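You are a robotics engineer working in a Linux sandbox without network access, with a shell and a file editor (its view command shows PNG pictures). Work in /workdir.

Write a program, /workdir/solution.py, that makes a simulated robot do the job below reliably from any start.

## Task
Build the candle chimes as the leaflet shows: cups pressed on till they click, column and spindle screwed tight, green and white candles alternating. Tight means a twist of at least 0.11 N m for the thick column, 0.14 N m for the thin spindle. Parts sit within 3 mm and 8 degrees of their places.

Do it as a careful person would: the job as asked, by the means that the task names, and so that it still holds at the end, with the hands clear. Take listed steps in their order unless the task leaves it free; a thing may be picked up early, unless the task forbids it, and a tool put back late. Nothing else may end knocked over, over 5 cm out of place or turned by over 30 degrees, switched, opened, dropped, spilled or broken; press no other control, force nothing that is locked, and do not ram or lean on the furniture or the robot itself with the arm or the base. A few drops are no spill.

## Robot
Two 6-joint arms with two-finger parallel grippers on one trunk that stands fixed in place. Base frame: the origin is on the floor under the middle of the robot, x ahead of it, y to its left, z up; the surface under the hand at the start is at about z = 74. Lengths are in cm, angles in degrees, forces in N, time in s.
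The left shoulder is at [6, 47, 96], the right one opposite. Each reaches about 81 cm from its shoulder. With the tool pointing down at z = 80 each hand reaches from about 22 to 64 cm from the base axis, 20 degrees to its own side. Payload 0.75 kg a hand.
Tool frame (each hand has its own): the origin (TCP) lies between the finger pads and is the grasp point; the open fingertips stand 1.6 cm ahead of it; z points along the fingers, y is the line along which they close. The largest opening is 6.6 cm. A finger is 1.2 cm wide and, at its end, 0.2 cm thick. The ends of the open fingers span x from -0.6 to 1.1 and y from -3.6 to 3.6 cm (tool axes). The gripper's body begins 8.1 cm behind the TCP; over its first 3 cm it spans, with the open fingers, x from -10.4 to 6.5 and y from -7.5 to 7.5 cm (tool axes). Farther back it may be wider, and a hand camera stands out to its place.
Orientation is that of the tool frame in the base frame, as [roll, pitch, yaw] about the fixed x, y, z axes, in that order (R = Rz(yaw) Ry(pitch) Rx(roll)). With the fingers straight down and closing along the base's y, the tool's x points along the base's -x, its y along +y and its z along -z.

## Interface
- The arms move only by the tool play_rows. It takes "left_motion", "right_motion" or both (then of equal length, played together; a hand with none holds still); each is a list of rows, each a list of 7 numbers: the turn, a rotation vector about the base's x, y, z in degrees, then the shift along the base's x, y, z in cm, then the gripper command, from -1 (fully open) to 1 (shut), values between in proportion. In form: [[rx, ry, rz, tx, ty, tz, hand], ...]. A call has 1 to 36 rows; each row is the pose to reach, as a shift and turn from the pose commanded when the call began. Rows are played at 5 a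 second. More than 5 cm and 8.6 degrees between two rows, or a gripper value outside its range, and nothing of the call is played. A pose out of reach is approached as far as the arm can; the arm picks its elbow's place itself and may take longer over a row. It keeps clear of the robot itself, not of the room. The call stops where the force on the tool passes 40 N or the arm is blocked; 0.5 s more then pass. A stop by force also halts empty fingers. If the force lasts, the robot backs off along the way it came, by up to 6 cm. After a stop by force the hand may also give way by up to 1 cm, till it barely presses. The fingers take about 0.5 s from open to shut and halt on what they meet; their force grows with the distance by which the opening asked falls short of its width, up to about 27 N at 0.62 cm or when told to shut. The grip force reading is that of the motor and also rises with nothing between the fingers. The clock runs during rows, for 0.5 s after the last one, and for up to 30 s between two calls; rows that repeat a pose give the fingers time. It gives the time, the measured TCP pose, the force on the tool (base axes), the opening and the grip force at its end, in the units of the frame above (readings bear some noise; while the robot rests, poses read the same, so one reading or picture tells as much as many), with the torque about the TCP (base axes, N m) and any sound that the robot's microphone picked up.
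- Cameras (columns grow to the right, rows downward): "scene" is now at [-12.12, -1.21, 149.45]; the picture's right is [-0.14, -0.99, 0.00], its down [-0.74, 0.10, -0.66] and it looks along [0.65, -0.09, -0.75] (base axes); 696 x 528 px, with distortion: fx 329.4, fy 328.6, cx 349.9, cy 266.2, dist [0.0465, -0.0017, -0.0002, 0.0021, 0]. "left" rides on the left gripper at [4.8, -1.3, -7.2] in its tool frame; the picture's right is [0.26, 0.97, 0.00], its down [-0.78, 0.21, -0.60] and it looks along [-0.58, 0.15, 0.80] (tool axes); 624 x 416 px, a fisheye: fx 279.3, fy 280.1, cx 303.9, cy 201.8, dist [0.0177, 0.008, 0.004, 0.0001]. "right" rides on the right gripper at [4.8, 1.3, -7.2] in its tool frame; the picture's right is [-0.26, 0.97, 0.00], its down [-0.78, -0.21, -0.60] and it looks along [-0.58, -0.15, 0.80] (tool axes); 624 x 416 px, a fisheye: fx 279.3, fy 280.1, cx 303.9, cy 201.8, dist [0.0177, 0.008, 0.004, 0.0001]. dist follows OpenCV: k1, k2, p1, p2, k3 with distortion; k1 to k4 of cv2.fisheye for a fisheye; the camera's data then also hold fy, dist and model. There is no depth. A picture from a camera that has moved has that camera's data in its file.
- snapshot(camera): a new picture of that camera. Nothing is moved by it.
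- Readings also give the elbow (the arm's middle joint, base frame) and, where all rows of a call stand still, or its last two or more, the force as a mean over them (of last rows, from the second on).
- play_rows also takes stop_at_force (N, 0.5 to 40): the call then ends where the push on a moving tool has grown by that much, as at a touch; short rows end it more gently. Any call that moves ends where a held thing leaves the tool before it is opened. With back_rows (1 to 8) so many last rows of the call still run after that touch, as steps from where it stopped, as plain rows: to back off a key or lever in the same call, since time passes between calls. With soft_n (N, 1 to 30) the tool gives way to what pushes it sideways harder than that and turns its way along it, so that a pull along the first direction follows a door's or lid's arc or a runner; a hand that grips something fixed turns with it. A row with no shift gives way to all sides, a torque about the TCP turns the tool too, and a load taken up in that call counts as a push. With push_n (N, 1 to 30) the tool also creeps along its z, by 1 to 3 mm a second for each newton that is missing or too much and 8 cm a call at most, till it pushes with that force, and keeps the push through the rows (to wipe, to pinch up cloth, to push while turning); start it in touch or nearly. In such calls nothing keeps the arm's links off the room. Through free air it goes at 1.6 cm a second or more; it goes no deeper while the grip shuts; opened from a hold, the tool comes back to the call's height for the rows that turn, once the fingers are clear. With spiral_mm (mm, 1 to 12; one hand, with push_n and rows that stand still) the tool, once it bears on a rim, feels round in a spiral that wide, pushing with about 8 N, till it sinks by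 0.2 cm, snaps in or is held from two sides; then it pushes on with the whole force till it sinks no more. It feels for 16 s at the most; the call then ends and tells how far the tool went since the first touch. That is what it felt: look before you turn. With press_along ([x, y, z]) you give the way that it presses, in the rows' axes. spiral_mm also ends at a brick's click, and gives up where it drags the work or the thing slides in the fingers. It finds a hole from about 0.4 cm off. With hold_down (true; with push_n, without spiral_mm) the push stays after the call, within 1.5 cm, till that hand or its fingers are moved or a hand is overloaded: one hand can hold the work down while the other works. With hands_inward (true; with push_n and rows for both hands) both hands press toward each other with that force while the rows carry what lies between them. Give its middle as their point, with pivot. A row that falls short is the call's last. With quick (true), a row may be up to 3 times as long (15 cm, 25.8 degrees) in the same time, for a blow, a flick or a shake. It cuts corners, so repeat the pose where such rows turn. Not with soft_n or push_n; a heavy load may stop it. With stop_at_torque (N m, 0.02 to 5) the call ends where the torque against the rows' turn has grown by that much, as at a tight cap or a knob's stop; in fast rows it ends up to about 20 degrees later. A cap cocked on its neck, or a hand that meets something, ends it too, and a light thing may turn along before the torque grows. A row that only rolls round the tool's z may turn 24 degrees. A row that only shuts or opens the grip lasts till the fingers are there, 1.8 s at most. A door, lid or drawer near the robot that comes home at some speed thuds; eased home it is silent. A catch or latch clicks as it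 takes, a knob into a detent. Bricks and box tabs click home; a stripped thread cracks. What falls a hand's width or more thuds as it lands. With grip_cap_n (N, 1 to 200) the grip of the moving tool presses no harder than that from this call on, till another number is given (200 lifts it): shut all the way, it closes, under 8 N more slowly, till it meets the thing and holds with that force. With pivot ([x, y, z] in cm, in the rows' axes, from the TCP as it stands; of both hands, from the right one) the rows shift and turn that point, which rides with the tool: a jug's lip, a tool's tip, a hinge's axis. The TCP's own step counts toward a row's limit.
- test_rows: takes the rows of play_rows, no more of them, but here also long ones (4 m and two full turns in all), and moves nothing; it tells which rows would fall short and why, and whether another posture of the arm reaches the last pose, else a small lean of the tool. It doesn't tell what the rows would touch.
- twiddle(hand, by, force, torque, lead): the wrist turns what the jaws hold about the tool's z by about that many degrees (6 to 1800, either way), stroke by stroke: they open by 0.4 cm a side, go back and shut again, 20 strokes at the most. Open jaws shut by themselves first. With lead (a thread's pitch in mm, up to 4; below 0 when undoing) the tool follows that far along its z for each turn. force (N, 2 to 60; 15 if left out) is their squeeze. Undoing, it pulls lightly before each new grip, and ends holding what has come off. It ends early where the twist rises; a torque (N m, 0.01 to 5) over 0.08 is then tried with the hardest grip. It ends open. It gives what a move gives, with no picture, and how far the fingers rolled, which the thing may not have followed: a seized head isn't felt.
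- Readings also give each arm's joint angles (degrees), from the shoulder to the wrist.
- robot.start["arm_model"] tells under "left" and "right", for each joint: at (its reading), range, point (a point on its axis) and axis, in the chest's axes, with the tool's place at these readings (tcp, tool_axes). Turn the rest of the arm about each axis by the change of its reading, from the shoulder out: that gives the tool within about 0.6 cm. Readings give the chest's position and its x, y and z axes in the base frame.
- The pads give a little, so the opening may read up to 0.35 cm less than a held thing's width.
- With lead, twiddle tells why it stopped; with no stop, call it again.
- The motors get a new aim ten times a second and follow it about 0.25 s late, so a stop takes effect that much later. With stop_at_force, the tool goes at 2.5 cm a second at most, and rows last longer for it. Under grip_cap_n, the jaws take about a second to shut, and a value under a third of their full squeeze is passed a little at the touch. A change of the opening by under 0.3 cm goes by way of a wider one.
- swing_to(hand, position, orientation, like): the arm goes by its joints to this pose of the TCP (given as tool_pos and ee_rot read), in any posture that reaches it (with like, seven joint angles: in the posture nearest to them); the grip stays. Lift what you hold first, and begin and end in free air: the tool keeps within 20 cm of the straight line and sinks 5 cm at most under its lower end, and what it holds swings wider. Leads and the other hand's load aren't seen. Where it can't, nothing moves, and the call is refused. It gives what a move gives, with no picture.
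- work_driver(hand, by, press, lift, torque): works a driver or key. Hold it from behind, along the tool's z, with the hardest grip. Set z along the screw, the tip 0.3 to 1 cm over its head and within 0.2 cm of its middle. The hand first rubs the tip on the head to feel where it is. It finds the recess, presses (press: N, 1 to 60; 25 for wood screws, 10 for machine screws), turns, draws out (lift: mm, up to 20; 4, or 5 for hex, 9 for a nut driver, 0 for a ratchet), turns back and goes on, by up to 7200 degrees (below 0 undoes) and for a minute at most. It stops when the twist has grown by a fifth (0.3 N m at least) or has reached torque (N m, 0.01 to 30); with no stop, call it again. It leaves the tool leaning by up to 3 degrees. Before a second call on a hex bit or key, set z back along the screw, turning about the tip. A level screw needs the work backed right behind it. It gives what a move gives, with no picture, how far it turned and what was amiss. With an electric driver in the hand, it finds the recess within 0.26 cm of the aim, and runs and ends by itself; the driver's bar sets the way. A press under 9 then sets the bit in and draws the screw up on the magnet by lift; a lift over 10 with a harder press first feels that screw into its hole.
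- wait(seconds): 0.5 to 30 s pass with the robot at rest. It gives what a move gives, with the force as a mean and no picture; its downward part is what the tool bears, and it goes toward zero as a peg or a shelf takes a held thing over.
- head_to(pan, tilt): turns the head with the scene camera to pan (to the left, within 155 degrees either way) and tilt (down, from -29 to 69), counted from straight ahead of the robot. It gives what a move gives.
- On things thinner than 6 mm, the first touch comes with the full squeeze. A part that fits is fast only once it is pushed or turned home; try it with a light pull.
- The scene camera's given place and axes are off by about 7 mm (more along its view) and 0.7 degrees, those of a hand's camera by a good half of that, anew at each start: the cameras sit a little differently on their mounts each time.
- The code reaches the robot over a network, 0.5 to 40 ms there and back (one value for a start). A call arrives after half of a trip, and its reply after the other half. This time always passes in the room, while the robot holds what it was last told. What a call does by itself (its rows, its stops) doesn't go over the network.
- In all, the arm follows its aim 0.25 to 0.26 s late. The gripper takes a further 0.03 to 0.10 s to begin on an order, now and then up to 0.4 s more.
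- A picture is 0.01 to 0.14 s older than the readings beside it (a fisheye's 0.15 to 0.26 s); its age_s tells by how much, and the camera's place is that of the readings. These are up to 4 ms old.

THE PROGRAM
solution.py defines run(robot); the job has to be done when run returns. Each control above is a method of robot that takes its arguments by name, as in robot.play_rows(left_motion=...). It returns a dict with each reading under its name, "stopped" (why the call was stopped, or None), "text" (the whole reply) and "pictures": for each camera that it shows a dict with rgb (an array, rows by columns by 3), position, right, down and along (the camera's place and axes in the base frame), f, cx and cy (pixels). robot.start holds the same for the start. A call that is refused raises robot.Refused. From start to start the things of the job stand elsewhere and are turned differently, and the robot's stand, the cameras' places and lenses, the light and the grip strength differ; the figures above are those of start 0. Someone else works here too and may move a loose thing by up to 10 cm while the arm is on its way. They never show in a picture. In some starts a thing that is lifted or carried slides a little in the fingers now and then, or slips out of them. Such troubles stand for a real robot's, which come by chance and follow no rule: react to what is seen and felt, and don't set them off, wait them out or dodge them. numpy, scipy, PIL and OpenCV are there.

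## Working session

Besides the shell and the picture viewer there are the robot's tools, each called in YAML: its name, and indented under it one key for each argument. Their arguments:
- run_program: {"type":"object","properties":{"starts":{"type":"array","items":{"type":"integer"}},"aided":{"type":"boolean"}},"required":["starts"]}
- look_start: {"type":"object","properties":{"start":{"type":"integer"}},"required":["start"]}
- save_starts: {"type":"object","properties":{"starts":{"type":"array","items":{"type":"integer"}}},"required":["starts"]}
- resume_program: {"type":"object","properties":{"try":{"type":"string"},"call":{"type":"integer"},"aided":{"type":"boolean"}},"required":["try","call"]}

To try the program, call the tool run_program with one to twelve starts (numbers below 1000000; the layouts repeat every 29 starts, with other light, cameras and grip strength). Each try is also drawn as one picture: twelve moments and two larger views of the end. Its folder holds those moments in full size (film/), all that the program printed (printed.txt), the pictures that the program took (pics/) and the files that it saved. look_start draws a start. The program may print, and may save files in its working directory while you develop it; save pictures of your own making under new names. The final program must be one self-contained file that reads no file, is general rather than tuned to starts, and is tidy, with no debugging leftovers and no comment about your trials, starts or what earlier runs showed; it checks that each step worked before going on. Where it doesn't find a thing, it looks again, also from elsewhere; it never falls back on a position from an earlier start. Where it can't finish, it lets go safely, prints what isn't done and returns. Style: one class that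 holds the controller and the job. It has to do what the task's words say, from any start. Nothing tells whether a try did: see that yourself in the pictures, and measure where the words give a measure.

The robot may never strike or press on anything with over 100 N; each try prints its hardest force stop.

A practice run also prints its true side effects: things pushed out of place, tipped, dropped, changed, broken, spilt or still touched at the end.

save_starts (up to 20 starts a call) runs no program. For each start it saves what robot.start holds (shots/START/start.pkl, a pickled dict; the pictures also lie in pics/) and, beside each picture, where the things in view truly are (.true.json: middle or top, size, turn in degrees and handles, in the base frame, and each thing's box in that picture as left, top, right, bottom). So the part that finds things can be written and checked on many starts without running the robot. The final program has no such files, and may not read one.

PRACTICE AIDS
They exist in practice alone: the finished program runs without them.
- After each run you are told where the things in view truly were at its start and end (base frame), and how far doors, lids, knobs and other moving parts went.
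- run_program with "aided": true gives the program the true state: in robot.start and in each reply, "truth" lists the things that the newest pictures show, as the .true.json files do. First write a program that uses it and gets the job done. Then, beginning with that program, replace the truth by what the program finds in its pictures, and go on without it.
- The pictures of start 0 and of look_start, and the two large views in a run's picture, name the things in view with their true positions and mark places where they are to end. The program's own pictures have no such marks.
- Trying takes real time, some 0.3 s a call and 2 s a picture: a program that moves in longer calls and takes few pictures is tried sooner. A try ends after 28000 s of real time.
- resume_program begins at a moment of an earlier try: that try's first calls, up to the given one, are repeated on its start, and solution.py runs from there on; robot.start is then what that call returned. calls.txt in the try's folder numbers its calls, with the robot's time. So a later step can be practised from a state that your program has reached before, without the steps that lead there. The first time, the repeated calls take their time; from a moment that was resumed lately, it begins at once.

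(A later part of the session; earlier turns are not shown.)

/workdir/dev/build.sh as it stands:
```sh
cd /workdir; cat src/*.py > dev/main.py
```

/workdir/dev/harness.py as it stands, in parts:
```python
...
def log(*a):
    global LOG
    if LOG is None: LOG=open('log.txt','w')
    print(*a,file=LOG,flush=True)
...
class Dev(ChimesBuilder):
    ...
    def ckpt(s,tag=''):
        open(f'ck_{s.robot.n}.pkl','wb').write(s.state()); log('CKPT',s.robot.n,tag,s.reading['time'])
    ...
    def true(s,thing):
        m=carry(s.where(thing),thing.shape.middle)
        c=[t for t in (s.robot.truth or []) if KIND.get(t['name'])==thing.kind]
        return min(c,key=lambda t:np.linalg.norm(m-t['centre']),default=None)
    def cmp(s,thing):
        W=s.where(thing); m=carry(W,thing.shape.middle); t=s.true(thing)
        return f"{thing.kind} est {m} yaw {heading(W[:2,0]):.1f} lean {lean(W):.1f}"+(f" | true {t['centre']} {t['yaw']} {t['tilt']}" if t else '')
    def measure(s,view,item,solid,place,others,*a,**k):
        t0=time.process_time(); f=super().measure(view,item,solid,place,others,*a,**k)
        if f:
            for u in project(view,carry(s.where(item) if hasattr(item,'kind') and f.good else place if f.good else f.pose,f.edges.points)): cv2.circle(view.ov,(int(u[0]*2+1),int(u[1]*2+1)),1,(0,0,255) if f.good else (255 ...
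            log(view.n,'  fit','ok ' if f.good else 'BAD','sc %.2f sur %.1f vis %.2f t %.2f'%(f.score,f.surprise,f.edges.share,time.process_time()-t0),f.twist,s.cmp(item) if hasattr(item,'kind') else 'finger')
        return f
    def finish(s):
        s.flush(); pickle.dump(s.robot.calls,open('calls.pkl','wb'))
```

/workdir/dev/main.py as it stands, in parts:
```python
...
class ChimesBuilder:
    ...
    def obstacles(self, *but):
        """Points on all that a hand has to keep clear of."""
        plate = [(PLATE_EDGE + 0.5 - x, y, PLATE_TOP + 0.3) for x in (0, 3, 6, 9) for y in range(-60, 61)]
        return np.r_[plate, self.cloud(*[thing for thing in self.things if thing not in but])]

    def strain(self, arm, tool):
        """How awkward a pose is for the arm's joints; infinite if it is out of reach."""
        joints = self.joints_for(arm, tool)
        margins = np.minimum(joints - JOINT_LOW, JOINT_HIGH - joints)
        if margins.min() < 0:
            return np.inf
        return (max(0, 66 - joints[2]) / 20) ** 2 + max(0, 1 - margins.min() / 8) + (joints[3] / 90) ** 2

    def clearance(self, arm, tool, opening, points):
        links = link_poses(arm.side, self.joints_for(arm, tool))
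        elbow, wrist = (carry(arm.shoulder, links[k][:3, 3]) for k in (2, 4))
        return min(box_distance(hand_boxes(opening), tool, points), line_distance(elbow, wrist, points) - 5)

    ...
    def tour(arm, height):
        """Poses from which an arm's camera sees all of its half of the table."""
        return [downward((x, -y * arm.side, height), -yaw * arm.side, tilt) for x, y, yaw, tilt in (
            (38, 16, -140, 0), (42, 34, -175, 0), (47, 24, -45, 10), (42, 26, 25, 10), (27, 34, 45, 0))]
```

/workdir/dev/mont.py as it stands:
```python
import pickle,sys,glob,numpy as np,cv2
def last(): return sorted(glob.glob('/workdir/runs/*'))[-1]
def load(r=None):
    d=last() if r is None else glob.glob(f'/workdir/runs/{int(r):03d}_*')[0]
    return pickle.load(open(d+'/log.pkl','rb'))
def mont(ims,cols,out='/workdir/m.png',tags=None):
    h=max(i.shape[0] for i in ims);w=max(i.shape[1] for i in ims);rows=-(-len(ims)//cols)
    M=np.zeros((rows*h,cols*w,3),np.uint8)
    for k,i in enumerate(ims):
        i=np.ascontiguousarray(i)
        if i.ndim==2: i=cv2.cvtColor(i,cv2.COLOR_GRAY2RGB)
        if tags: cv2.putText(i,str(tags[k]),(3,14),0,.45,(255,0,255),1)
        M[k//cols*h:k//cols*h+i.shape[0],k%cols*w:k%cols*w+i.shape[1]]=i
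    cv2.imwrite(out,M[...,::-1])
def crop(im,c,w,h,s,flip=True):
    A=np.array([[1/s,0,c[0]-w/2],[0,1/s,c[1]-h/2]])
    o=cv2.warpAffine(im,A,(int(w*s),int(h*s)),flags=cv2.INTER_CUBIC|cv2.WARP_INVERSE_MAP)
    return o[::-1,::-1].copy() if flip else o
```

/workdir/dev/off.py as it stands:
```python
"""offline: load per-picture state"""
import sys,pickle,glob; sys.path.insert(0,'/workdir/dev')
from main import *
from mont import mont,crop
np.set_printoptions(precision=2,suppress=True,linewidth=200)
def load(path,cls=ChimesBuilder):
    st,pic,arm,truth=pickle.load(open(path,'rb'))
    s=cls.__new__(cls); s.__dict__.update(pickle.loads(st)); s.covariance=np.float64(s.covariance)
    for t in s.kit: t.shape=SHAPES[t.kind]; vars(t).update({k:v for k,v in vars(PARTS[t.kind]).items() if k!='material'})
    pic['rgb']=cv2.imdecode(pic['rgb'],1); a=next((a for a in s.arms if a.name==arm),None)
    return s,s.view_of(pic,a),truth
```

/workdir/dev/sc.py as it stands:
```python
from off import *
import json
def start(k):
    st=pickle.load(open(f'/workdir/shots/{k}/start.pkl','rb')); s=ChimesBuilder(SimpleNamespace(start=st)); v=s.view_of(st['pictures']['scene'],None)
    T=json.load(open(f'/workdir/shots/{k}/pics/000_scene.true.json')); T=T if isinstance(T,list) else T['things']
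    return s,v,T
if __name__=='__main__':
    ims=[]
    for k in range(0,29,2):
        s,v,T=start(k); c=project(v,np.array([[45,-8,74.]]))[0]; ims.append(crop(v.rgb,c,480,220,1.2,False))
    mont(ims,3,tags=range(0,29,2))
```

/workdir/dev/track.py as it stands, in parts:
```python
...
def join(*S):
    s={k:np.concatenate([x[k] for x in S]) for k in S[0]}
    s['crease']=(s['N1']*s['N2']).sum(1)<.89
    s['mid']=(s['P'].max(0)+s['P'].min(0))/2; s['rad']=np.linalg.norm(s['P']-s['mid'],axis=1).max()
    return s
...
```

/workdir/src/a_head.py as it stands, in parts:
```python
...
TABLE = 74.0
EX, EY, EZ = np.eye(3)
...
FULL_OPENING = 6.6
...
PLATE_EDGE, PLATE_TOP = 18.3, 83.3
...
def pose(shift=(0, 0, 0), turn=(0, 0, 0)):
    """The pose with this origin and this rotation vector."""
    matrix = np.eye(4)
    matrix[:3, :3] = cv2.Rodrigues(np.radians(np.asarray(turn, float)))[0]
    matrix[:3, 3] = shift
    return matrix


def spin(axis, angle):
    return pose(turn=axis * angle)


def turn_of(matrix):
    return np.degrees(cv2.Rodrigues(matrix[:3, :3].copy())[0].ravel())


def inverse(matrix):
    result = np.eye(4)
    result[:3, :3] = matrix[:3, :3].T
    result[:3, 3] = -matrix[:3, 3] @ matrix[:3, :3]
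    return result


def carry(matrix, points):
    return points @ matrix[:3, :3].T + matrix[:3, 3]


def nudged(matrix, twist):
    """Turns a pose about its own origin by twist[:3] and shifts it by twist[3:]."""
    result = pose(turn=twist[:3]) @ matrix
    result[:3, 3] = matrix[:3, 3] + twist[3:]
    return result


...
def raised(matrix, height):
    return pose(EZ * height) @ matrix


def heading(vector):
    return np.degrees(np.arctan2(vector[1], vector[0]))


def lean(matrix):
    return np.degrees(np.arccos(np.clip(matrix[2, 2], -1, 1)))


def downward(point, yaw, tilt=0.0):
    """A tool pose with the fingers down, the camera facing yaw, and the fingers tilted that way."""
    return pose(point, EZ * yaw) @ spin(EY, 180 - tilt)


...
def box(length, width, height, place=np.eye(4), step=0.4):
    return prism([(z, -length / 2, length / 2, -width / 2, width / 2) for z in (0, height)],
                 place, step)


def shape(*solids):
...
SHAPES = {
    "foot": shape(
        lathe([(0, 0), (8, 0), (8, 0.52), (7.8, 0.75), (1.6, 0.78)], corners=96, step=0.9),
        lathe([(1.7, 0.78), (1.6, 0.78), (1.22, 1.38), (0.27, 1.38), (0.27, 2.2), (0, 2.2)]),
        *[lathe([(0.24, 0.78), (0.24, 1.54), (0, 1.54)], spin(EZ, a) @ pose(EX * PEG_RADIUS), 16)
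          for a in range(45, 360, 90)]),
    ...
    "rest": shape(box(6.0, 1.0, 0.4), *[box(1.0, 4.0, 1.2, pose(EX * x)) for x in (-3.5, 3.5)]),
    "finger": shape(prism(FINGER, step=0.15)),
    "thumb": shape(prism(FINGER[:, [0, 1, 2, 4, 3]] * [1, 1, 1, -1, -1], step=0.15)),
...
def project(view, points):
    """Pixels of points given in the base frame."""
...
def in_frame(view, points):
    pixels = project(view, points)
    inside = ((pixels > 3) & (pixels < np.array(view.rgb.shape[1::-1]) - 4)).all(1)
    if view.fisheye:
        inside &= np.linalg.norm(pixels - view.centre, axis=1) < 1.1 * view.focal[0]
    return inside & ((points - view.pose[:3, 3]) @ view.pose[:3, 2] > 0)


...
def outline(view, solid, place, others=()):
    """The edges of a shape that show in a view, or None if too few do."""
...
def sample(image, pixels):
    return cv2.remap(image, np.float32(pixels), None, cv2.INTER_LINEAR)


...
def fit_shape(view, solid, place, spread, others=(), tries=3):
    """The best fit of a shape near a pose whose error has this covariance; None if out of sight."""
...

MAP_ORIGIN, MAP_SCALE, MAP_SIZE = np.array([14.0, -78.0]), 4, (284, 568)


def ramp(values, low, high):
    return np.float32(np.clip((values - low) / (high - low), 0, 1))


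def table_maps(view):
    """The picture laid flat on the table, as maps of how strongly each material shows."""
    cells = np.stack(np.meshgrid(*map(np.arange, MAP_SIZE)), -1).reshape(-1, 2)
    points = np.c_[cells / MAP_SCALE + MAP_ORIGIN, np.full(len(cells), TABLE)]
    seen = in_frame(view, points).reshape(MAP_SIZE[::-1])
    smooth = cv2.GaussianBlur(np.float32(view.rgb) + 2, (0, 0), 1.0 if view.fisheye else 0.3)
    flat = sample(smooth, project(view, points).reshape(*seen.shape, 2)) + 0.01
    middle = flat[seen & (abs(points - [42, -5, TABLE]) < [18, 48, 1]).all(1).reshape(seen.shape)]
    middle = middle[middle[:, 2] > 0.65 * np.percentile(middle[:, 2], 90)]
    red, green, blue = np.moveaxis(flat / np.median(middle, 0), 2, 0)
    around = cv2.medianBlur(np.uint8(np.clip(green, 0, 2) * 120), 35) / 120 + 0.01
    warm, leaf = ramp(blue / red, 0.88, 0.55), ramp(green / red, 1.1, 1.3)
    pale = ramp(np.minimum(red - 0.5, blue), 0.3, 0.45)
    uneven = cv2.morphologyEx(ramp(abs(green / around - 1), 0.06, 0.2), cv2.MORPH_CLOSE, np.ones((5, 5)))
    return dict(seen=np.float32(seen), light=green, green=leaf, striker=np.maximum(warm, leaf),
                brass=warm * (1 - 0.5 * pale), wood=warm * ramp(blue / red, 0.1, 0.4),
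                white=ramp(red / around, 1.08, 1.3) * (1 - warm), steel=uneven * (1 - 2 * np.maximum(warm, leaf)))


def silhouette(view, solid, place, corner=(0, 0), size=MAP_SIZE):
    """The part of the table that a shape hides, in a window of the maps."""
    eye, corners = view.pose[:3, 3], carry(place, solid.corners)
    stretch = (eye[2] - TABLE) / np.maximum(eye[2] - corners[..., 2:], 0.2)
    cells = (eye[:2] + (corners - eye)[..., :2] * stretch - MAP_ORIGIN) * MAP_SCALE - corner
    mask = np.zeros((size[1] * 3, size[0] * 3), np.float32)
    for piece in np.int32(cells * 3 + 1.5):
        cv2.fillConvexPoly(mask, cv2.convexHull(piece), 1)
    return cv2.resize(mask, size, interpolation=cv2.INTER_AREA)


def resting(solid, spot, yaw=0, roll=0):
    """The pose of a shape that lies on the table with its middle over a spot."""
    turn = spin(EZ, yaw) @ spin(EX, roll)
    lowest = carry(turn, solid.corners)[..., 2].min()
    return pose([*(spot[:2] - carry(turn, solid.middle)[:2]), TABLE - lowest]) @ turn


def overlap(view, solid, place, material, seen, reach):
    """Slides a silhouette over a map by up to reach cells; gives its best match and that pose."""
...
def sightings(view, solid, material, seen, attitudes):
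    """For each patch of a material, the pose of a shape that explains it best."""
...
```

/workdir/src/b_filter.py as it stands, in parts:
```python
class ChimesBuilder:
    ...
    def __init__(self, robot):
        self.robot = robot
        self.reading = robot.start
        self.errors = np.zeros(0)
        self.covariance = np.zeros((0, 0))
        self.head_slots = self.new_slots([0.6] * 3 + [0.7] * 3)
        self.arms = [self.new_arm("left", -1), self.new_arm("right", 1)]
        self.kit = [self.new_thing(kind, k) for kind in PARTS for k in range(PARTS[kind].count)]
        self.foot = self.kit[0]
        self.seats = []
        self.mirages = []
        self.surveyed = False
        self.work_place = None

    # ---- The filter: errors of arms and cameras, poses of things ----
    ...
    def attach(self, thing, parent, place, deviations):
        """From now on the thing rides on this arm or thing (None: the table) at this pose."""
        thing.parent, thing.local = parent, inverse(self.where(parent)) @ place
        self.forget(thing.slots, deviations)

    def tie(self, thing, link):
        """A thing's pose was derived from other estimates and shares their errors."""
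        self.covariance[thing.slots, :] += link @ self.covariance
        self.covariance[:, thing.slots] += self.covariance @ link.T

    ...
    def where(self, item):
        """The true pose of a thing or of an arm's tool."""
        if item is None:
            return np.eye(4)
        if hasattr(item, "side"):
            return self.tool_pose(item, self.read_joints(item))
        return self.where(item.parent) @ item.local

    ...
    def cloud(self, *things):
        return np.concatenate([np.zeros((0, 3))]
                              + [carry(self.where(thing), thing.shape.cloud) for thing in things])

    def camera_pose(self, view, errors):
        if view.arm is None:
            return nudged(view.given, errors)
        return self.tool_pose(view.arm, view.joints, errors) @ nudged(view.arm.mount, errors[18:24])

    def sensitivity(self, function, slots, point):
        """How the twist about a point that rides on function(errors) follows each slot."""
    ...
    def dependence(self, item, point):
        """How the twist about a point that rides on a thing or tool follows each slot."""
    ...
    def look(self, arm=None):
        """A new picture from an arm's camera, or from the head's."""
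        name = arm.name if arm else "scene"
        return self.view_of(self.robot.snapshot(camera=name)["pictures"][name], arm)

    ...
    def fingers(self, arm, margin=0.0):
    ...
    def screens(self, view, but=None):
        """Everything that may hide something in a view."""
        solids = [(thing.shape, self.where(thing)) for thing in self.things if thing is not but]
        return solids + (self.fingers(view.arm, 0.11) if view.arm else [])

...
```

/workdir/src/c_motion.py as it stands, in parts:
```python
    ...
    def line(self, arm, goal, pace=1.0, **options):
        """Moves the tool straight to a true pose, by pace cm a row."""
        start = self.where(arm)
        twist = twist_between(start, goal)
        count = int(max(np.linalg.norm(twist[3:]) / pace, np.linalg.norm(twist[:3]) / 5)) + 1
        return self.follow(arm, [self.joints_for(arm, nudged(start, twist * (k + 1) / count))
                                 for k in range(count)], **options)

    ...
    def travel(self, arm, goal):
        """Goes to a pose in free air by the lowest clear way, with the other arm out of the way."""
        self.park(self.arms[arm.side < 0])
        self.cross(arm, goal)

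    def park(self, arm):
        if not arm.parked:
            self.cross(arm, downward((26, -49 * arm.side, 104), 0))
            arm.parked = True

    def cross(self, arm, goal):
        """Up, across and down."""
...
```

run_program:
  starts: [2,7]
  aided: true

```text
start 2: the program ran to its end; ended at 84 s after 31 calls; force stops 0; side effects: none; picture: runs/029_start2/film.png
truly, at the start (base frame, cm): chimes foot middle [38.1, -11.7, 75.1], turned 110.0 degrees; green chime candle middle [43.5, 17.1, 77.6], turned -98.0 degrees; white chime candle middle [42.8, 12.2, 77.6], turned -98.0 degrees; green chime candle middle [42.1, 7.2, 77.6], turned -98.0 degrees; white chime candle middle [41.5, 2.3, 77.6], turned -98.0 degrees; bell bar middle [35.0, -27.6, 76.0], turned -20.0 degrees; bell middle [51.6, -17.6, 75.3], turned -87.0 degrees; bell middle [51.6, -27.0, 75.3], turned 103.0 degrees; fan wheel middle [46.9, -53.2, 75.7], turned 133.0 degrees; clover striker middle [45.6, -27.9, 79.0], turned -91.0 degrees; clover striker middle [45.4, -33.9, 79.0], turned -91.0 degrees; candle cup middle [33.0, 14.3, 75.4], turned -130.0 degrees; candle cup middle [22.9, 5.3, 75.4], turned -133.0 degrees; candle cup middle [21.2, -4.8, 75.4], turned -110.0 degrees; candle cup middle [51.5, 7.9, 75.4], turned -64.0 degrees; thick column middle [58.1, 23.5, 77.8], turned 0.0 degrees
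truly, at the end (base frame, cm): chimes foot middle [38.1, -11.7, 75.1], turned 110.0 degrees; green chime candle middle [43.5, 17.1, 77.6], turned -98.0 degrees; white chime candle middle [42.8, 12.2, 77.6], turned -98.0 degrees; green chime candle middle [42.1, 7.2, 77.6], turned -98.0 degrees; white chime candle middle [41.5, 2.3, 77.6], turned -98.0 degrees; bell bar middle [35.0, -27.6, 76.0], turned -20.0 degrees; bell middle [51.6, -17.6, 75.3], turned -87.0 degrees; bell middle [51.6, -27.0, 75.3], turned 103.0 degrees; fan wheel middle [46.9, -53.2, 75.7], turned 133.0 degrees; clover striker middle [45.6, -27.9, 79.0], turned -91.0 degrees; clover striker middle [45.4, -33.9, 79.0], turned -91.0 degrees; candle cup middle [33.0, 14.3, 75.4], turned -130.0 degrees; candle cup middle [22.9, 5.3, 75.4], turned -133.0 degrees; candle cup middle [21.2, -4.8, 75.4], turned -110.0 degrees; candle cup middle [51.5, 7.9, 75.4], turned -64.0 degrees; thick column middle [58.1, 23.5, 77.8], turned 0.0 degrees
83.5

start 7: the program ran to its end; ended at 83 s after 31 calls; force stops 0; side effects: none; picture: runs/029_start7/film.png
truly, at the start (base frame, cm): chimes foot middle [37.2, 5.0, 75.1], turned -83.0 degrees; green chime candle middle [57.7, 30.4, 77.6], turned -84.0 degrees; white chime candle middle [58.2, 25.4, 77.6], turned -84.0 degrees; green chime candle middle [58.7, 20.5, 77.6], turned -84.0 degrees; white chime candle middle [59.2, 15.5, 77.6], turned -84.0 degrees; bell bar middle [59.5, 1.9, 74.9], turned 69.0 degrees; bell middle [33.6, -34.0, 75.3], turned -4.0 degrees; bell middle [52.3, -2.0, 75.3], turned -123.0 degrees; fan wheel middle [47.0, -31.3, 75.7], turned 156.0 degrees; clover striker middle [47.0, -12.0, 79.0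], turned -89.0 degrees; clover striker middle [47.0, -18.1, 79.0], turned -89.0 degrees; candle cup middle [49.9, 10.7, 75.4], turned 101.0 degrees; candle cup middle [29.1, 45.0, 75.4], turned 172.0 degrees; candle cup middle [42.8, 19.5, 75.4], turned -132.0 degrees; candle cup middle [41.3, 46.9, 75.4], turned -10.0 degrees; thick column middle [34.4, 41.6, 77.8], turned 10.0 degrees
truly, at the end (base frame, cm): chimes foot middle [37.2, 5.0, 75.1], turned -83.0 degrees; green chime candle middle [57.7, 30.4, 77.6], turned -84.0 degrees; white chime candle middle [58.2, 25.4, 77.6], turned -84.0 degrees; green chime candle middle [58.7, 20.5, 77.6], turned -84.0 degrees; white chime candle middle [59.2, 15.5, 77.6], turned -84.0 degrees; bell bar middle [59.5, 1.9, 74.9], turned 69.0 degrees; bell middle [33.6, -34.0, 75.3], turned -4.0 degrees; bell middle [52.3, -2.0, 75.3], turned -123.0 degrees; fan wheel middle [47.0, -31.3, 75.7], turned 156.0 degrees; clover striker middle [47.0, -12.0, 79.0], turned -89.0 degrees; clover striker middle [47.0, -18.1, 79.0], turned -89.0 degrees; candle cup middle [49.9, 10.7, 75.4], turned 101.0 degrees; candle cup middle [29.1, 45.0, 75.4], turned 172.0 degrees; candle cup middle [42.8, 19.5, 75.4], turned -132.0 degrees; candle cup middle [41.3, 46.9, 75.4], turned -10.0 degrees; thick column middle [34.4, 41.6, 77.8], turned 10.0 degrees
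83.3
```

```bash
cd /workdir/dev; python - <<'E'
from off import *
st,out=pickle.load(open('/workdir/runs/029_start2/tour.pkl','rb'))
ims=[cv2.resize(o[2]['rgb'] if o[0]=='scene' else o[2]['rgb'][::-1,::-1],(390,260),interpolation=cv2.INTER_AREA) for o in out]
mont(ims,4,tags=range(len(ims)))
E
```

```text
(no output)
```

View /workdir/m.png

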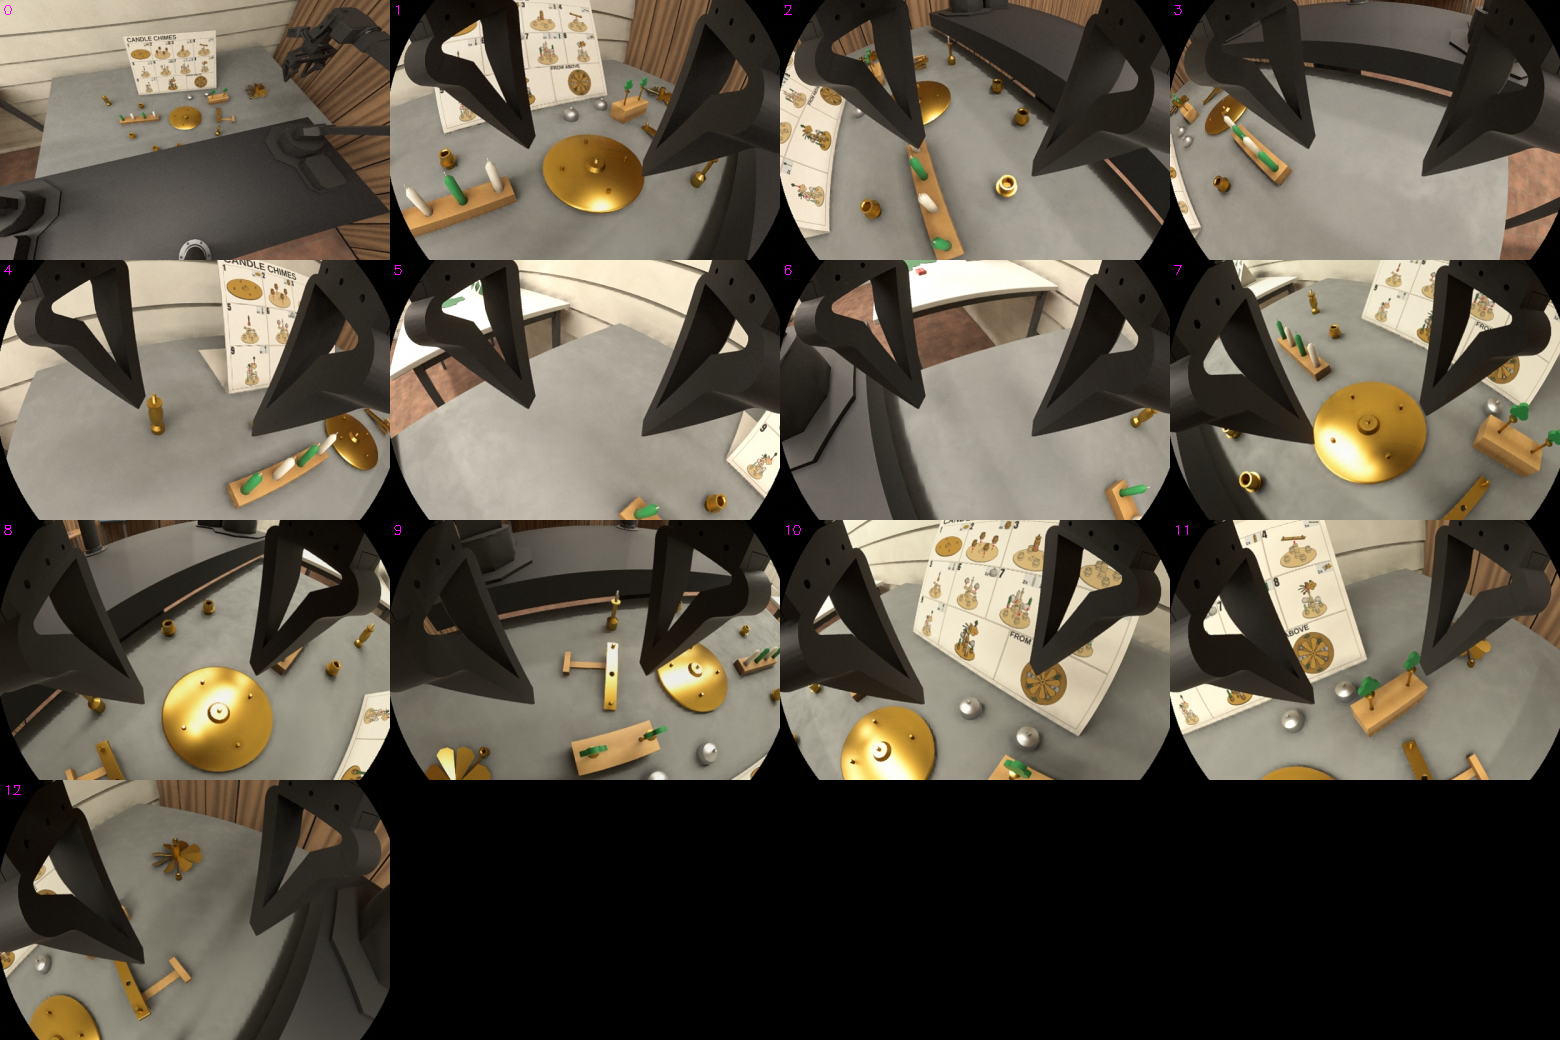

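```bash
cd /workdir/dev; export OMP_NUM_THREADS=1; python - <<'E'
from sc import *
ims=[]
for k in range(0,29):
    if k in (1,4,6,8,10,12,14,17,21,22,24,26,28,15): continue
    s,v,T=start(k)
    X,Y=np.meshgrid(np.arange(100,14,-1/3.3),np.arange(70,-80,-1/3.3),indexing='ij')
    P=np.stack([X,Y,X*0+74],-1); im=sample(v.rgb,project(v,P.reshape(-1,3)).reshape(*X.shape,2))
    for x in(20,40,60,80): cv2.line(im,(0,int((100-x)*3.3)),(15,int((100-x)*3.3)),(255,0,0))
    ims.append((k,im))
mont([i for k,i in ims],3,tags=[k for k,i in ims])
E
```

```text
(no output)
```

View /workdir/m.png

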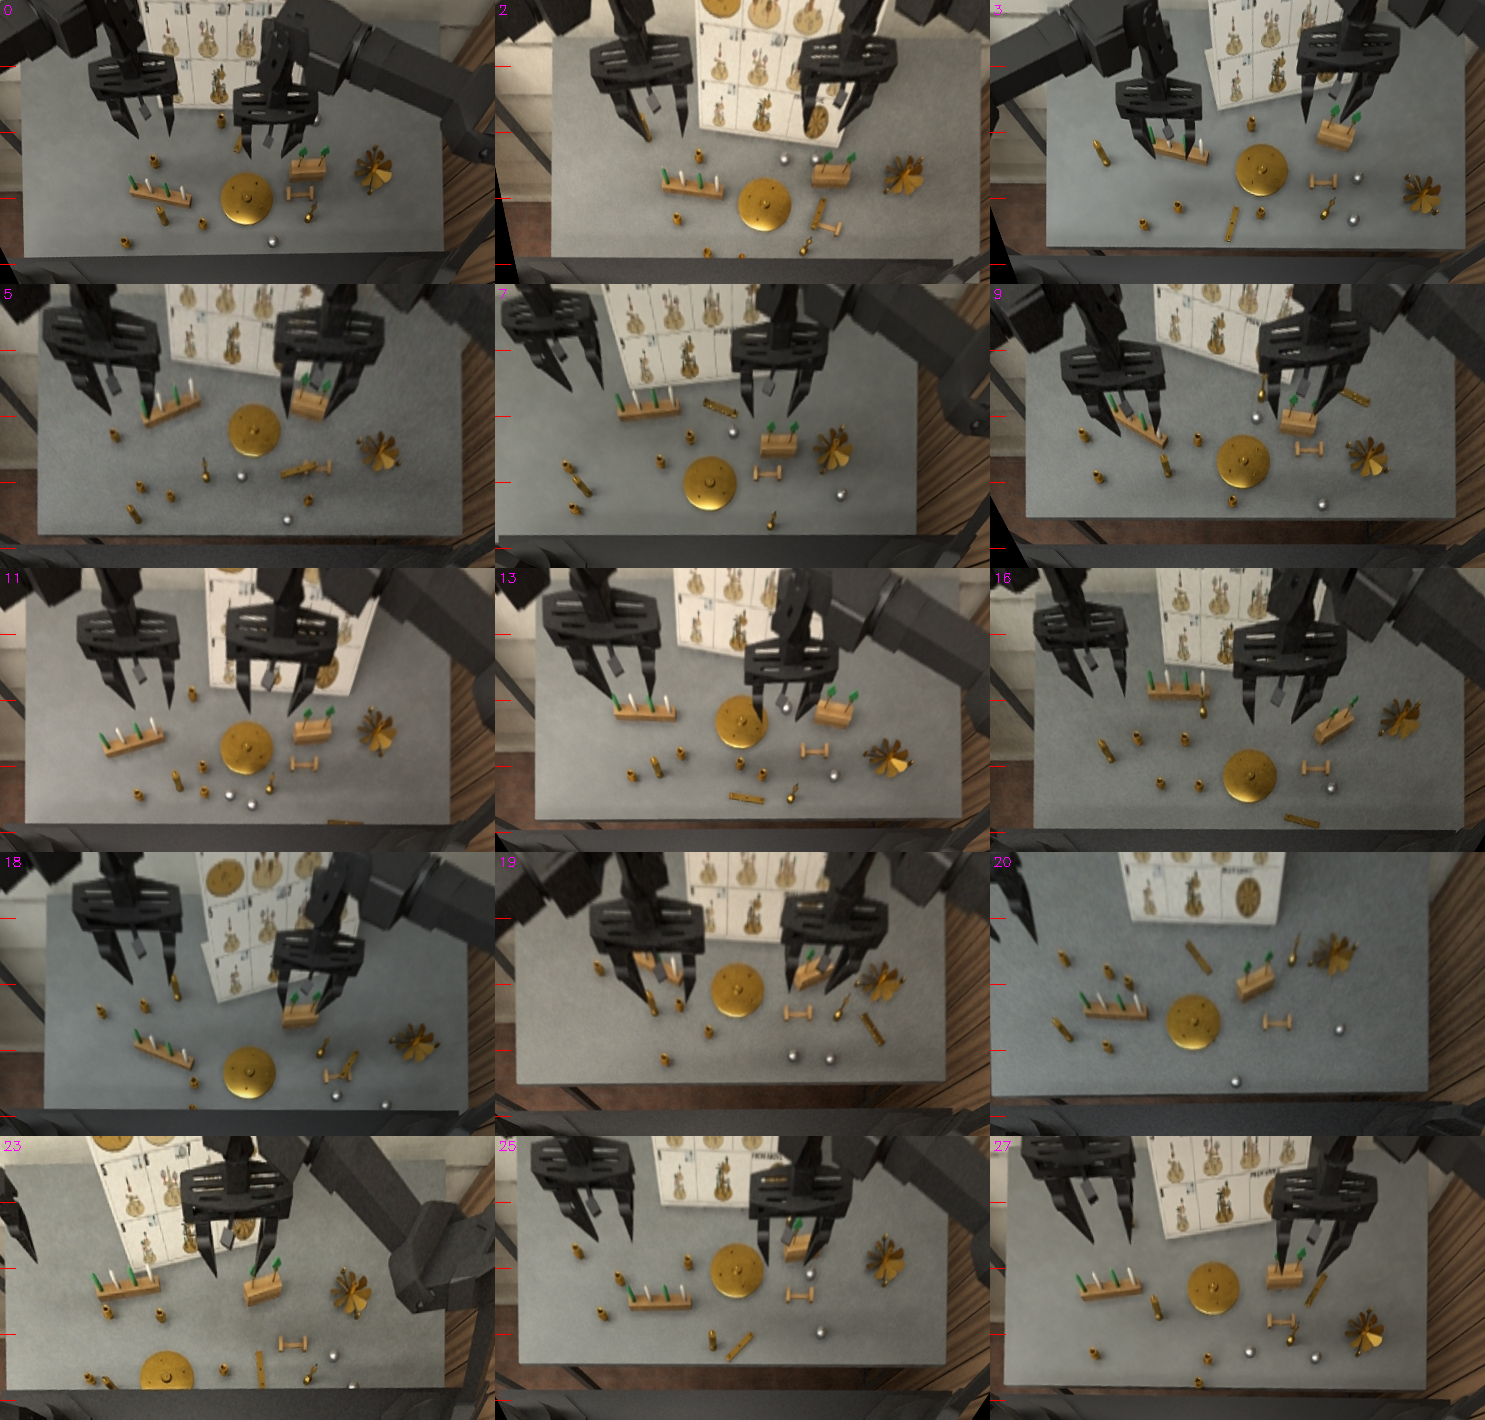

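```bash
cd /workdir; python - <<'E'
p='src/a_head.py'; s=open(p).read()
a=s.index('def table_maps('); b=s.index('def silhouette(')
s=s[:a]+'''def table_maps(view, seen):
    """The picture laid flat on the table, as maps of how strongly each material shows."""
    points = MAP_POINTS.reshape(-1, 3)
    seen = seen * in_frame(view, points).reshape(MAP_SIZE[::-1])
    smooth = cv2.GaussianBlur(np.float32(view.rgb) + 2, (0, 0), 1.0 if view.fisheye else 0.3)
    flat = sample(smooth, project(view, points).reshape(*seen.shape, 2)) + 0.01
    middle = np.r_[flat[(seen > 0.5) & (abs(MAP_POINTS - [42, -5, TABLE]) < [18, 48, 1]).all(2)], [[1, 1, 1]]]
    middle = middle[middle[:, 2] > 0.65 * np.percentile(middle[:, 2], 90)]
    red, green, blue = np.moveaxis(flat / np.median(middle, 0), 2, 0)
    around = cv2.medianBlur(np.uint8(np.clip(green, 0, 2) * 120), 35) / 120 + 0.01
    warm, leaf = ramp(blue / red, 0.88, 0.55), ramp(green / red, 1.1, 1.3)
    pale = ramp(np.minimum(red - 0.5, blue), 0.3, 0.45)
    uneven = cv2.morphologyEx(ramp(abs(green / around - 1), 0.06, 0.2), cv2.MORPH_CLOSE, np.ones((5, 5)))
    paper = (green > 1.33) & (warm < 0.3) & (seen > 0.5) & (MAP_POINTS[..., 0] > 50)
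    paper = cv2.morphologyEx(np.uint8(paper), cv2.MORPH_OPEN, np.ones((11, 11)))
    seen = np.float32(seen)
    if paper.sum() > 60 * MAP_SCALE ** 2:
        leaflet = cv2.convexHull(cv2.findNonZero(paper))
        cv2.polylines(cv2.fillConvexPoly(seen, leaflet, 0), [leaflet], True, 0, 5)
    return dict(seen=seen, bare=(green > 0.62) & (warm < 0.3), green=leaf, striker=np.maximum(warm, leaf),
                brass=warm * (1 - 0.5 * pale), wood=warm * ramp(blue / red, 0.1, 0.4),
                white=ramp(red / around, 1.08, 1.3) * (1 - warm), steel=uneven * (1 - 2 * np.maximum(warm, leaf)))


def table_top(bare):
    """The least and greatest x and y of the table, from a map of where it is bare."""
    def extent(profile, places):
        run = np.cumsum(profile < 0.3)
        return places[run == np.bincount(run).argmax()][[1, -1]]

    xs, ys = MAP_POINTS[0, :, 0], MAP_POINTS[:, 0, 1]
    return np.c_[extent(bare[abs(ys + 5) < 50].mean(0), xs), extent(bare[:, abs(xs - 48) < 20].mean(1), ys)]


'''+s[b:]
s=s.replace('''4, (284, 568)
''','''4, (284, 568)
MAP_POINTS = np.dstack([*np.meshgrid(*(MAP_ORIGIN[k] + np.arange(MAP_SIZE[k]) / MAP_SCALE for k in (0, 1))),
                        np.full(MAP_SIZE[::-1], TABLE)])
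''')
s=s.replace('''    "finger": shape(''','''    "plate": shape(box(20, 200, PLATE_TOP - TABLE, pose((PLATE_EDGE - 10, 0, TABLE)), 10)),
    "finger": shape(''')
open(p,'w').write(s)

p='src/b_filter.py'; s=open(p).read()
a=s.index('    def measure(')
s=s[:a]+'''    def match(self, view, item, solid, place, others, tries=3):
        """Fits a shape that rides on a thing or tool, within what the filter holds possible."""
        point = place[:3, 3]
        link = self.dependence(item, point) - self.sensitivity(
            lambda e: self.camera_pose(view, e), view.slots, point)
        middle = carry(place, solid.middle)
        sight = middle - view.pose[:3, 3]
        noise, lever = np.diag([0.25 ** 2] * 3 + [0.01 ** 2 + 0.001 ** 2 * sight @ sight] * 3), np.eye(6)
        noise[3:, 3:] += np.outer(sight, sight) * (sight @ sight) * (0.001 / solid.radius) ** 2
        lever[3:, :3] = np.radians(np.cross(np.eye(3), point - middle).T)
        roughness = 25 if getattr(item, "material", "") == "wood" else 1
        spread = link @ self.covariance @ link.T + roughness * lever @ noise @ lever.T
        fit = fit_shape(view, solid, place, spread, others, tries)
        if fit:
            fit.link, fit.spread = link, spread
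            fit.good = fit.score > 0.35 and fit.surprise < 30
        return fit

    def learn(self, view, fit):
        """Corrects all estimates by a fit, if it is a good one."""
        if fit and fit.good:
            gain = self.covariance @ fit.link.T @ np.linalg.inv(np.eye(6) + fit.information @ fit.spread)
            self.errors += gain @ fit.pull
            self.covariance -= gain @ fit.information @ fit.link @ self.covariance
            self.covariance = (self.covariance + self.covariance.T) / 2
            for thing in self.kit:
                thing.local = nudged(thing.local, self.errors[thing.slots])
                self.errors[thing.slots] = 0
            view.pose = self.camera_pose(view, self.errors[view.slots])
        return fit

    def track(self, view, thing):
        fit = self.match(view, thing, thing.shape, self.where(thing), self.screens(view, thing))
        return self.learn(view, fit)

    def track_fingers(self, view):
        for k in (0, 1):
            pair = self.fingers(view.arm)
            self.learn(view, self.match(view, view.arm, *pair[k], [pair[1 - k]]))
'''
s=s.replace("        self.surveyed = False\n","        self.surveyed = False\n        self.table = None\n")
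open(p,'w').write(s)

p='dev/harness.py'; s=open(p).read()
a=s.index('    def measure('); b=s.index('    def finish')
s=s[:a]+'''    def match(s,view,item,solid,place,*a,**k):
        f=super().match(view,item,solid,place,*a,**k)
        if f: f.item=item
        return f
    def learn(s,view,f):
        super().learn(view,f)
        if f:
            item=f.item
            for u in project(view,carry(s.where(item) if hasattr(item,'kind') and f.good else f.pose,f.edges.points)): cv2.circle(view.ov,(int(u[0]*2+1),int(u[1]*2+1)),1,(0,0,255) if f.good else (255,0,0),-1)
            log(view.n,'  fit','ok ' if f.good else 'BAD','sc %.2f sur %.1f vis %.2f d %.0f'%(f.score,f.surprise,f.edges.share,np.linalg.norm(f.pose[:3,3]-view.pose[:3,3])),f.twist,s.cmp(item) if hasattr(item,'kind') else 'finger')
        return f
'''+s[b:]
s=s.replace('f"{thing.kind} est','f"{thing.name} est')
open(p,'w').write(s)
E
cat > src/e_find.py <<'E'

    # ---- Finding things ----

    def lose(self, thing):
        self.attach(thing, None, self.where(thing), np.zeros(6))
        thing.found, thing.sure, thing.seat = False, False, None

    def attitudes(self, thing, step):
        """The yaws and rolls that a loose thing may have; once the work is under way it may lie."""
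        may_lie = self.surveyed and thing.entry and thing.parent is None
        return [(yaw, roll) for roll in (thing.shape.rolls if may_lie else [0])
                for yaw in range(0, 360 if roll % 180 else max(thing.period, 1), step)]

    def sight(self, view):
        """Looks for the missing things in those parts of a picture that nothing known explains."""
        def cover(solid, place):
            return 1 - cv2.dilate(silhouette(view, solid, place), np.ones((3, 3)))

        seen = ((MAP_POINTS[..., :2] > self.table[0] - [10 * (self.table[0, 0] < 25), 0])
                & (MAP_POINTS[..., :2] < self.table[1])).all(2) * cover(SHAPES["plate"], np.eye(4))
        for solid, place in self.screens(view):
            seen = seen * cover(solid, place)
        maps = table_maps(view, seen)
        seen = maps["seen"]
        sorts = {(thing.kind, thing.material): thing for thing in self.kit
                 if not thing.found and (self.surveyed or thing.kind not in ("candle", "striker"))}
        hits = [(0, place, sort) for sort, thing in sorts.items() for place in sightings(
            view, thing.shape, maps[thing.material], seen, self.attitudes(thing, 12))]
        while True:
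            wanted = {(thing.kind, thing.material): thing for thing in self.kit if not thing.found}
            hits = [(*overlap(view, SHAPES[sort[0]], place, maps[sort[1]], seen, 3), sort)
                    for _, place, sort in hits if sort in wanted]
            hits = [(match, place, sort) for match, place, sort in hits if match > 0.5 and not any(
                kind == sort[0] and np.linalg.norm(carry(place, SHAPES[kind].middle) - spot) < 2
                for kind, spot in self.mirages)]
            if not hits:
                return
            match, place, sort = max(hits, key=lambda hit: hit[0])
            if match < 0.6:
                return
            wanted[sort].match = match
            self.note(view, wanted[sort], place)
            seen = seen * cover(SHAPES[sort[0]], place)
            if wanted[sort].holds and not self.surveyed:
                self.stock(view, wanted[sort], maps["green"])
                for thing in self.things:
                    seen = seen * cover(thing.shape, self.where(thing))

    def note(self, view, thing, place):
        """Enters a newly sighted thing, whose place is as uncertain as the camera's."""
        def seen_at(errors):
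            camera = self.camera_pose(view, errors)
            ray = camera[:3, :3] @ carry(inverse(view.pose), middle)
            return pose(camera[:3, 3] + ray * (middle[2] - camera[2, 3]) / ray[2])

        if any(item.parent is thing for item in self.kit):
            change = turn_of(thing.local @ inverse(place))[2]
            place = place @ spin(EZ, thing.period * round(change / thing.period) if thing.period else change)
        middle, propped = carry(place, thing.shape.middle), thing.kind == "bar" or lean(place) > 1
        self.attach(thing, None, raised(place, 0.5 * (thing.kind == "bar")),
                    [8 * propped, 8 * propped, 6 * (propped or thing.period > 0), 0.5, 0.5, 0.01 + 0.5 * propped])
        self.tie(thing, self.sensitivity(seen_at, view.slots, middle))
        thing.found, thing.sighted = True, middle

    def stock(self, view, holder, green):
        """Expects a part in each socket of a holder, the green ones where the picture is greenest."""
        kind, offsets = holder.holds
        places = [self.where(holder) @ pose((x, 0, 0.5)) for x in offsets]
        places.sort(key=lambda place: -(green * silhouette(view, SHAPES[kind], place)).sum())
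        parts = sorted((thing for thing in self.kit if thing.kind == kind), key=lambda thing: thing.material)
        for thing, place in zip(parts, places):
            self.attach(thing, holder, place, [1, 1, 6 * (thing.period > 0), 0.1, 0.1, 0.04])
            thing.found, thing.sighted = True, self.middle(thing)

    def examine(self, view, thing):
        """Tries all attitudes of a newly sighted thing and keeps the one that fits best."""
        attitudes, others = self.attitudes(thing, 10), self.screens(view, thing)
        if len(attitudes) > 1 and not any(item.parent is thing for item in self.kit):
            height = max(0, self.cloud(thing)[:, 2].min() - TABLE) if thing.kind in ("bar", "striker") else 0
            places = [raised(resting(thing.shape, self.middle(thing), *attitude), height) for attitude in attitudes]
            fits = [self.match(view, thing, thing.shape, place, others, 1) for place in places]
            best = np.argmax([fit.score - 0.003 * fit.surprise if fit else 0 for fit in fits])
            if fits[best] and fits[best].good:
                thing.local = inverse(self.where(thing.parent)) @ places[best]

    def observe(self, arm, reach=24):
        """Looks with a hand's camera and brings what is near up to date; names what it has seen."""
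        def distance(thing):
            return np.linalg.norm(self.middle(thing) - view.pose[:3, 3])

        view = self.look(arm)
        view.seen = []
        for thing in sorted(self.things, key=lambda thing: distance(thing) / thing.shape.radius * (
                1 + 2 * (thing is not self.foot) + 2 * (not thing.sure))):
            if distance(thing) > reach + thing.shape.radius:
                continue
            edges = outline(view, thing.shape, self.where(thing), self.screens(view, thing))
            plain = edges and edges.share > 0.6 and distance(thing) < 26 + 2 * thing.shape.radius
            if not edges or not (thing.sure or plain or thing is self.foot):
                continue
            if not thing.sure:
                self.examine(view, thing)
            fit = self.track(view, thing)
            if fit and fit.good:
                thing.sure = thing.sure or plain
                view.seen.append(thing)
            elif plain and not thing.seat and thing.parent is not arm:
                thing.sure = False
        return view

    def viewpoint(self, arm, point, turns=(0, -60, 60, -120, 120)):
        """What it costs an arm to see a point well with its camera, and the pose for that."""
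        offset, points, options = point - arm.shoulder[:3, 3], self.obstacles(), []
        for back, height, turn in itertools.product((6, 12, 20, 30), (88, 93, 99), turns):
            yaw = heading(offset) + turn
            tool = downward((*(point - back * spin(EZ, yaw)[:3, 0])[:2], height), yaw, 15 * (back > 10))
            if self.clearance(arm, tool, FULL_OPENING, points) > 2.5 and tool[0, 3] < 56 and tool[1, 3] > -54:
                cost = self.strain(arm, tool) + np.hypot(back, height - TABLE) / 8 + abs(turn) / 200
                options.append((cost + 0.3 * arm.parked, arm, tool))
        return min(options, key=lambda option: option[0], default=(np.inf, arm, None))

    def visit(self, point, turns=(0, -60, 60, -120, 120)):
        """Looks at a point with the hand that gets the best view of it."""
        cost, arm, tool = min((self.viewpoint(arm, point, turns) for arm in self.arms), key=lambda way: way[0])
        if cost == np.inf:
            return None
        arm.opening = FULL_OPENING
        self.travel(arm, tool)
        return self.observe(arm, 35)

    def search_views(self, thing):
        """Views in which to look for a thing: where it was, from the head, then all over the table."""
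        if self.surveyed:
            yield self.visit(self.middle(thing))
        for arm in self.arms:
            self.park(arm)
        yield self.look()
        for x, turns in ((24, (-120, 120)), (44, (-60, 60)), (62, (0,))):
            for y in (0, 20, 40, -20, -40, -58):
                yield self.visit(np.array([x, y, TABLE]), turns)

    def find(self, thing):
        """Looks for a thing, from more and more places, until a hand has seen it closely."""
        views = filter(None, self.search_views(thing))
        while not thing.sure:
            if thing.found:
                for turns in ((0, -60, 60, -120, 120), (-35, 35, -95, 95)):
                    if not thing.sure:
                        self.visit(self.middle(thing), turns)
                if not thing.sure:
                    self.mirages.append((thing.kind, thing.sighted))
                    self.lose(thing)
            else:
                view = next(views, None)
                if view is None:
                    raise LookupError(f"{thing.name} is nowhere to be seen")
                self.sight(view)

    def find_all(self):
        """Makes sure of everything, beginning near the hand that is out."""
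        while doubtful := [thing for thing in self.kit if not thing.sure and thing.kind != "rest"]:
            hand = self.where(min(self.arms, key=lambda arm: arm.parked))[:3, 3]
            self.find(min(doubtful, key=lambda thing: (
                thing not in self.things, np.linalg.norm(self.middle(thing) - hand))))

    def survey(self):
        """Finds everything on the table and calibrates the arms on it."""
        for arm in self.arms:
            self.park(arm)
        view = self.look()
        self.table = table_top(table_maps(view, 1)["bare"])
        self.sight(view)
        if not self.foot.found:
            self.find(self.foot)
        for arm in sorted(self.arms, key=lambda arm: arm.side * self.middle(self.foot)[1]):
            for turns in ((0,), (30, 60), (-30, -60)):
                cost, _, tool = self.viewpoint(arm, self.middle(self.foot), turns)
                if cost < np.inf:
                    self.travel(arm, tool)
                    view = self.observe(arm, 40)
            self.track_fingers(view)
        self.find_all()
        self.surveyed = True
E
sh dev/build.sh; cat > solution.py <<'E'
import sys; sys.path.insert(0,'/workdir/dev')
from harness import *
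class S(Dev):
    def sight(s,v):
        t0=time.process_time(); b=[t.name for t in s.things]; super().sight(v)
        print(s.robot.n,'sight %.0fs'%(time.process_time()-t0),' '.join('%s:%.2f'%(t.kind,t.match) for t in s.things if t.name not in b and hasattr(t,'match')))
    def lose(s,t): print(s.robot.n,'lose',s.cmp(t)); super().lose(t)
def run(robot):
    s=S(robot)
    try:
        s.survey()
        for a in s.arms: s.park(a)
        s.look(); s.ckpt()
        print('table',s.table.ravel(),'t',s.reading['time'],'cpu',time.process_time())
        print(' '.join('%s%s'%(t.kind[:3],np.round((s.middle(t)-s.true(t)['centre'])*10).astype(int)) for t in s.things if s.true(t)))
    finally: s.finish()
E
```

```text
(no output)
```

run_program:
  starts: [2]
  aided: true

```text
start 2: the program crashed; ended at 105 s after 35 calls; force stops 0; side effects: none; picture: runs/030_start2/film.png
truly, at the start (base frame, cm): chimes foot middle [38.1, -11.7, 75.1], turned 110.0 degrees; green chime candle middle [43.5, 17.1, 77.6], turned -98.0 degrees; white chime candle middle [42.8, 12.2, 77.6], turned -98.0 degrees; green chime candle middle [42.1, 7.2, 77.6], turned -98.0 degrees; white chime candle middle [41.5, 2.3, 77.6], turned -98.0 degrees; bell bar middle [35.0, -27.6, 76.0], turned -20.0 degrees; bell middle [51.6, -17.6, 75.3], turned -87.0 degrees; bell middle [51.6, -27.0, 75.3], turned 103.0 degrees; fan wheel middle [46.9, -53.2, 75.7], turned 133.0 degrees; clover striker middle [45.6, -27.9, 79.0], turned -91.0 degrees; clover striker middle [45.4, -33.9, 79.0], turned -91.0 degrees; candle cup middle [33.0, 14.3, 75.4], turned -130.0 degrees; candle cup middle [22.9, 5.3, 75.4], turned -133.0 degrees; candle cup middle [21.2, -4.8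, 75.4], turned -110.0 degrees; candle cup middle [51.5, 7.9, 75.4], turned -64.0 degrees; thick column middle [58.1, 23.5, 77.8], turned 0.0 degrees
truly, at the end (base frame, cm): chimes foot middle [38.1, -11.7, 75.1], turned 110.0 degrees; green chime candle middle [43.5, 17.1, 77.6], turned -98.0 degrees; white chime candle middle [42.8, 12.2, 77.6], turned -98.0 degrees; green chime candle middle [42.1, 7.2, 77.6], turned -98.0 degrees; white chime candle middle [41.5, 2.3, 77.6], turned -98.0 degrees; bell bar middle [35.0, -27.6, 76.0], turned -20.0 degrees; bell middle [51.6, -17.6, 75.3], turned -87.0 degrees; bell middle [51.6, -27.0, 75.3], turned 103.0 degrees; fan wheel middle [46.9, -53.2, 75.7], turned 133.0 degrees; clover striker middle [45.6, -27.9, 79.0], turned -91.0 degrees; clover striker middle [45.4, -33.9, 79.0], turned -91.0 degrees; candle cup middle [33.0, 14.3, 75.4], turned -130.0 degrees; candle cup middle [22.9, 5.3, 75.4], turned -133.0 degrees; candle cup middle [21.2, -4.8, 75.4], turned -110.0 degrees; candle cup middle [51.5, 7.9, 75.4], turned -64.0 degrees; thick column middle [58.1, 23.5, 77.8], turned 0.0 degrees
5 sight 7s foot:0.97 cup:0.68 cup:0.85 cup:0.94 cup:0.95 column:0.94 bar:0.86 spindle:0.90 bell:0.85 bell:0.94 wheel:0.95 rack:0.94 block:0.97 rest:0.89
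30 lose cup 1 est [24.93 60.48 75.4 ] yaw 0.0 lean 0.0 | true [33.0, 14.3, 75.4] -130.0 0
32 sight 0s cup:0.66
35   >> ["left hand out of reach, approached as far as the arm can: row 7 (row 7: the arm would meet the robot's body; short by 0.8 cm and 6.0 degrees)"]
Traceback (most recent call last):
  File "solution.py", line 11, in run
    s.survey()
    ~~~~~~~~^^
  File "/workdir/dev/main.py", line 1213, in survey
    self.find_all()
    ~~~~~~~~~~~~~^^
  File "/workdir/dev/main.py", line 1194, in find_all
    self.find(min(doubtful, key=lambda thing: (
    ~~~~~~~~~^^^^^^^^^^^^^^^^^^^^^^^^^^^^^^^^^^
  File "/workdir/dev/main.py", line 1180, in find
    self.visit(self.middle(thing), turns)
    ~~~~~~~~~~^^^^^^^^^^^^^^^^^^^^^^^^^^^
  File "/workdir/dev/main.py", line 1159, in visit
    self.travel(arm, tool)
    ~~~~~~~~~~~^^^^^^^^^^^
  File "/workdir/dev/main.py", line 911, in travel
    self.cross(arm, goal)
    ~~~~~~~~~~^^^^^^^^^^^
  File "/workdir/dev/main.py", line 944, in cross
    raise RuntimeError(f"the {arm.name} arm was stopped on its way")
RuntimeError: the left arm was stopped on its way
```

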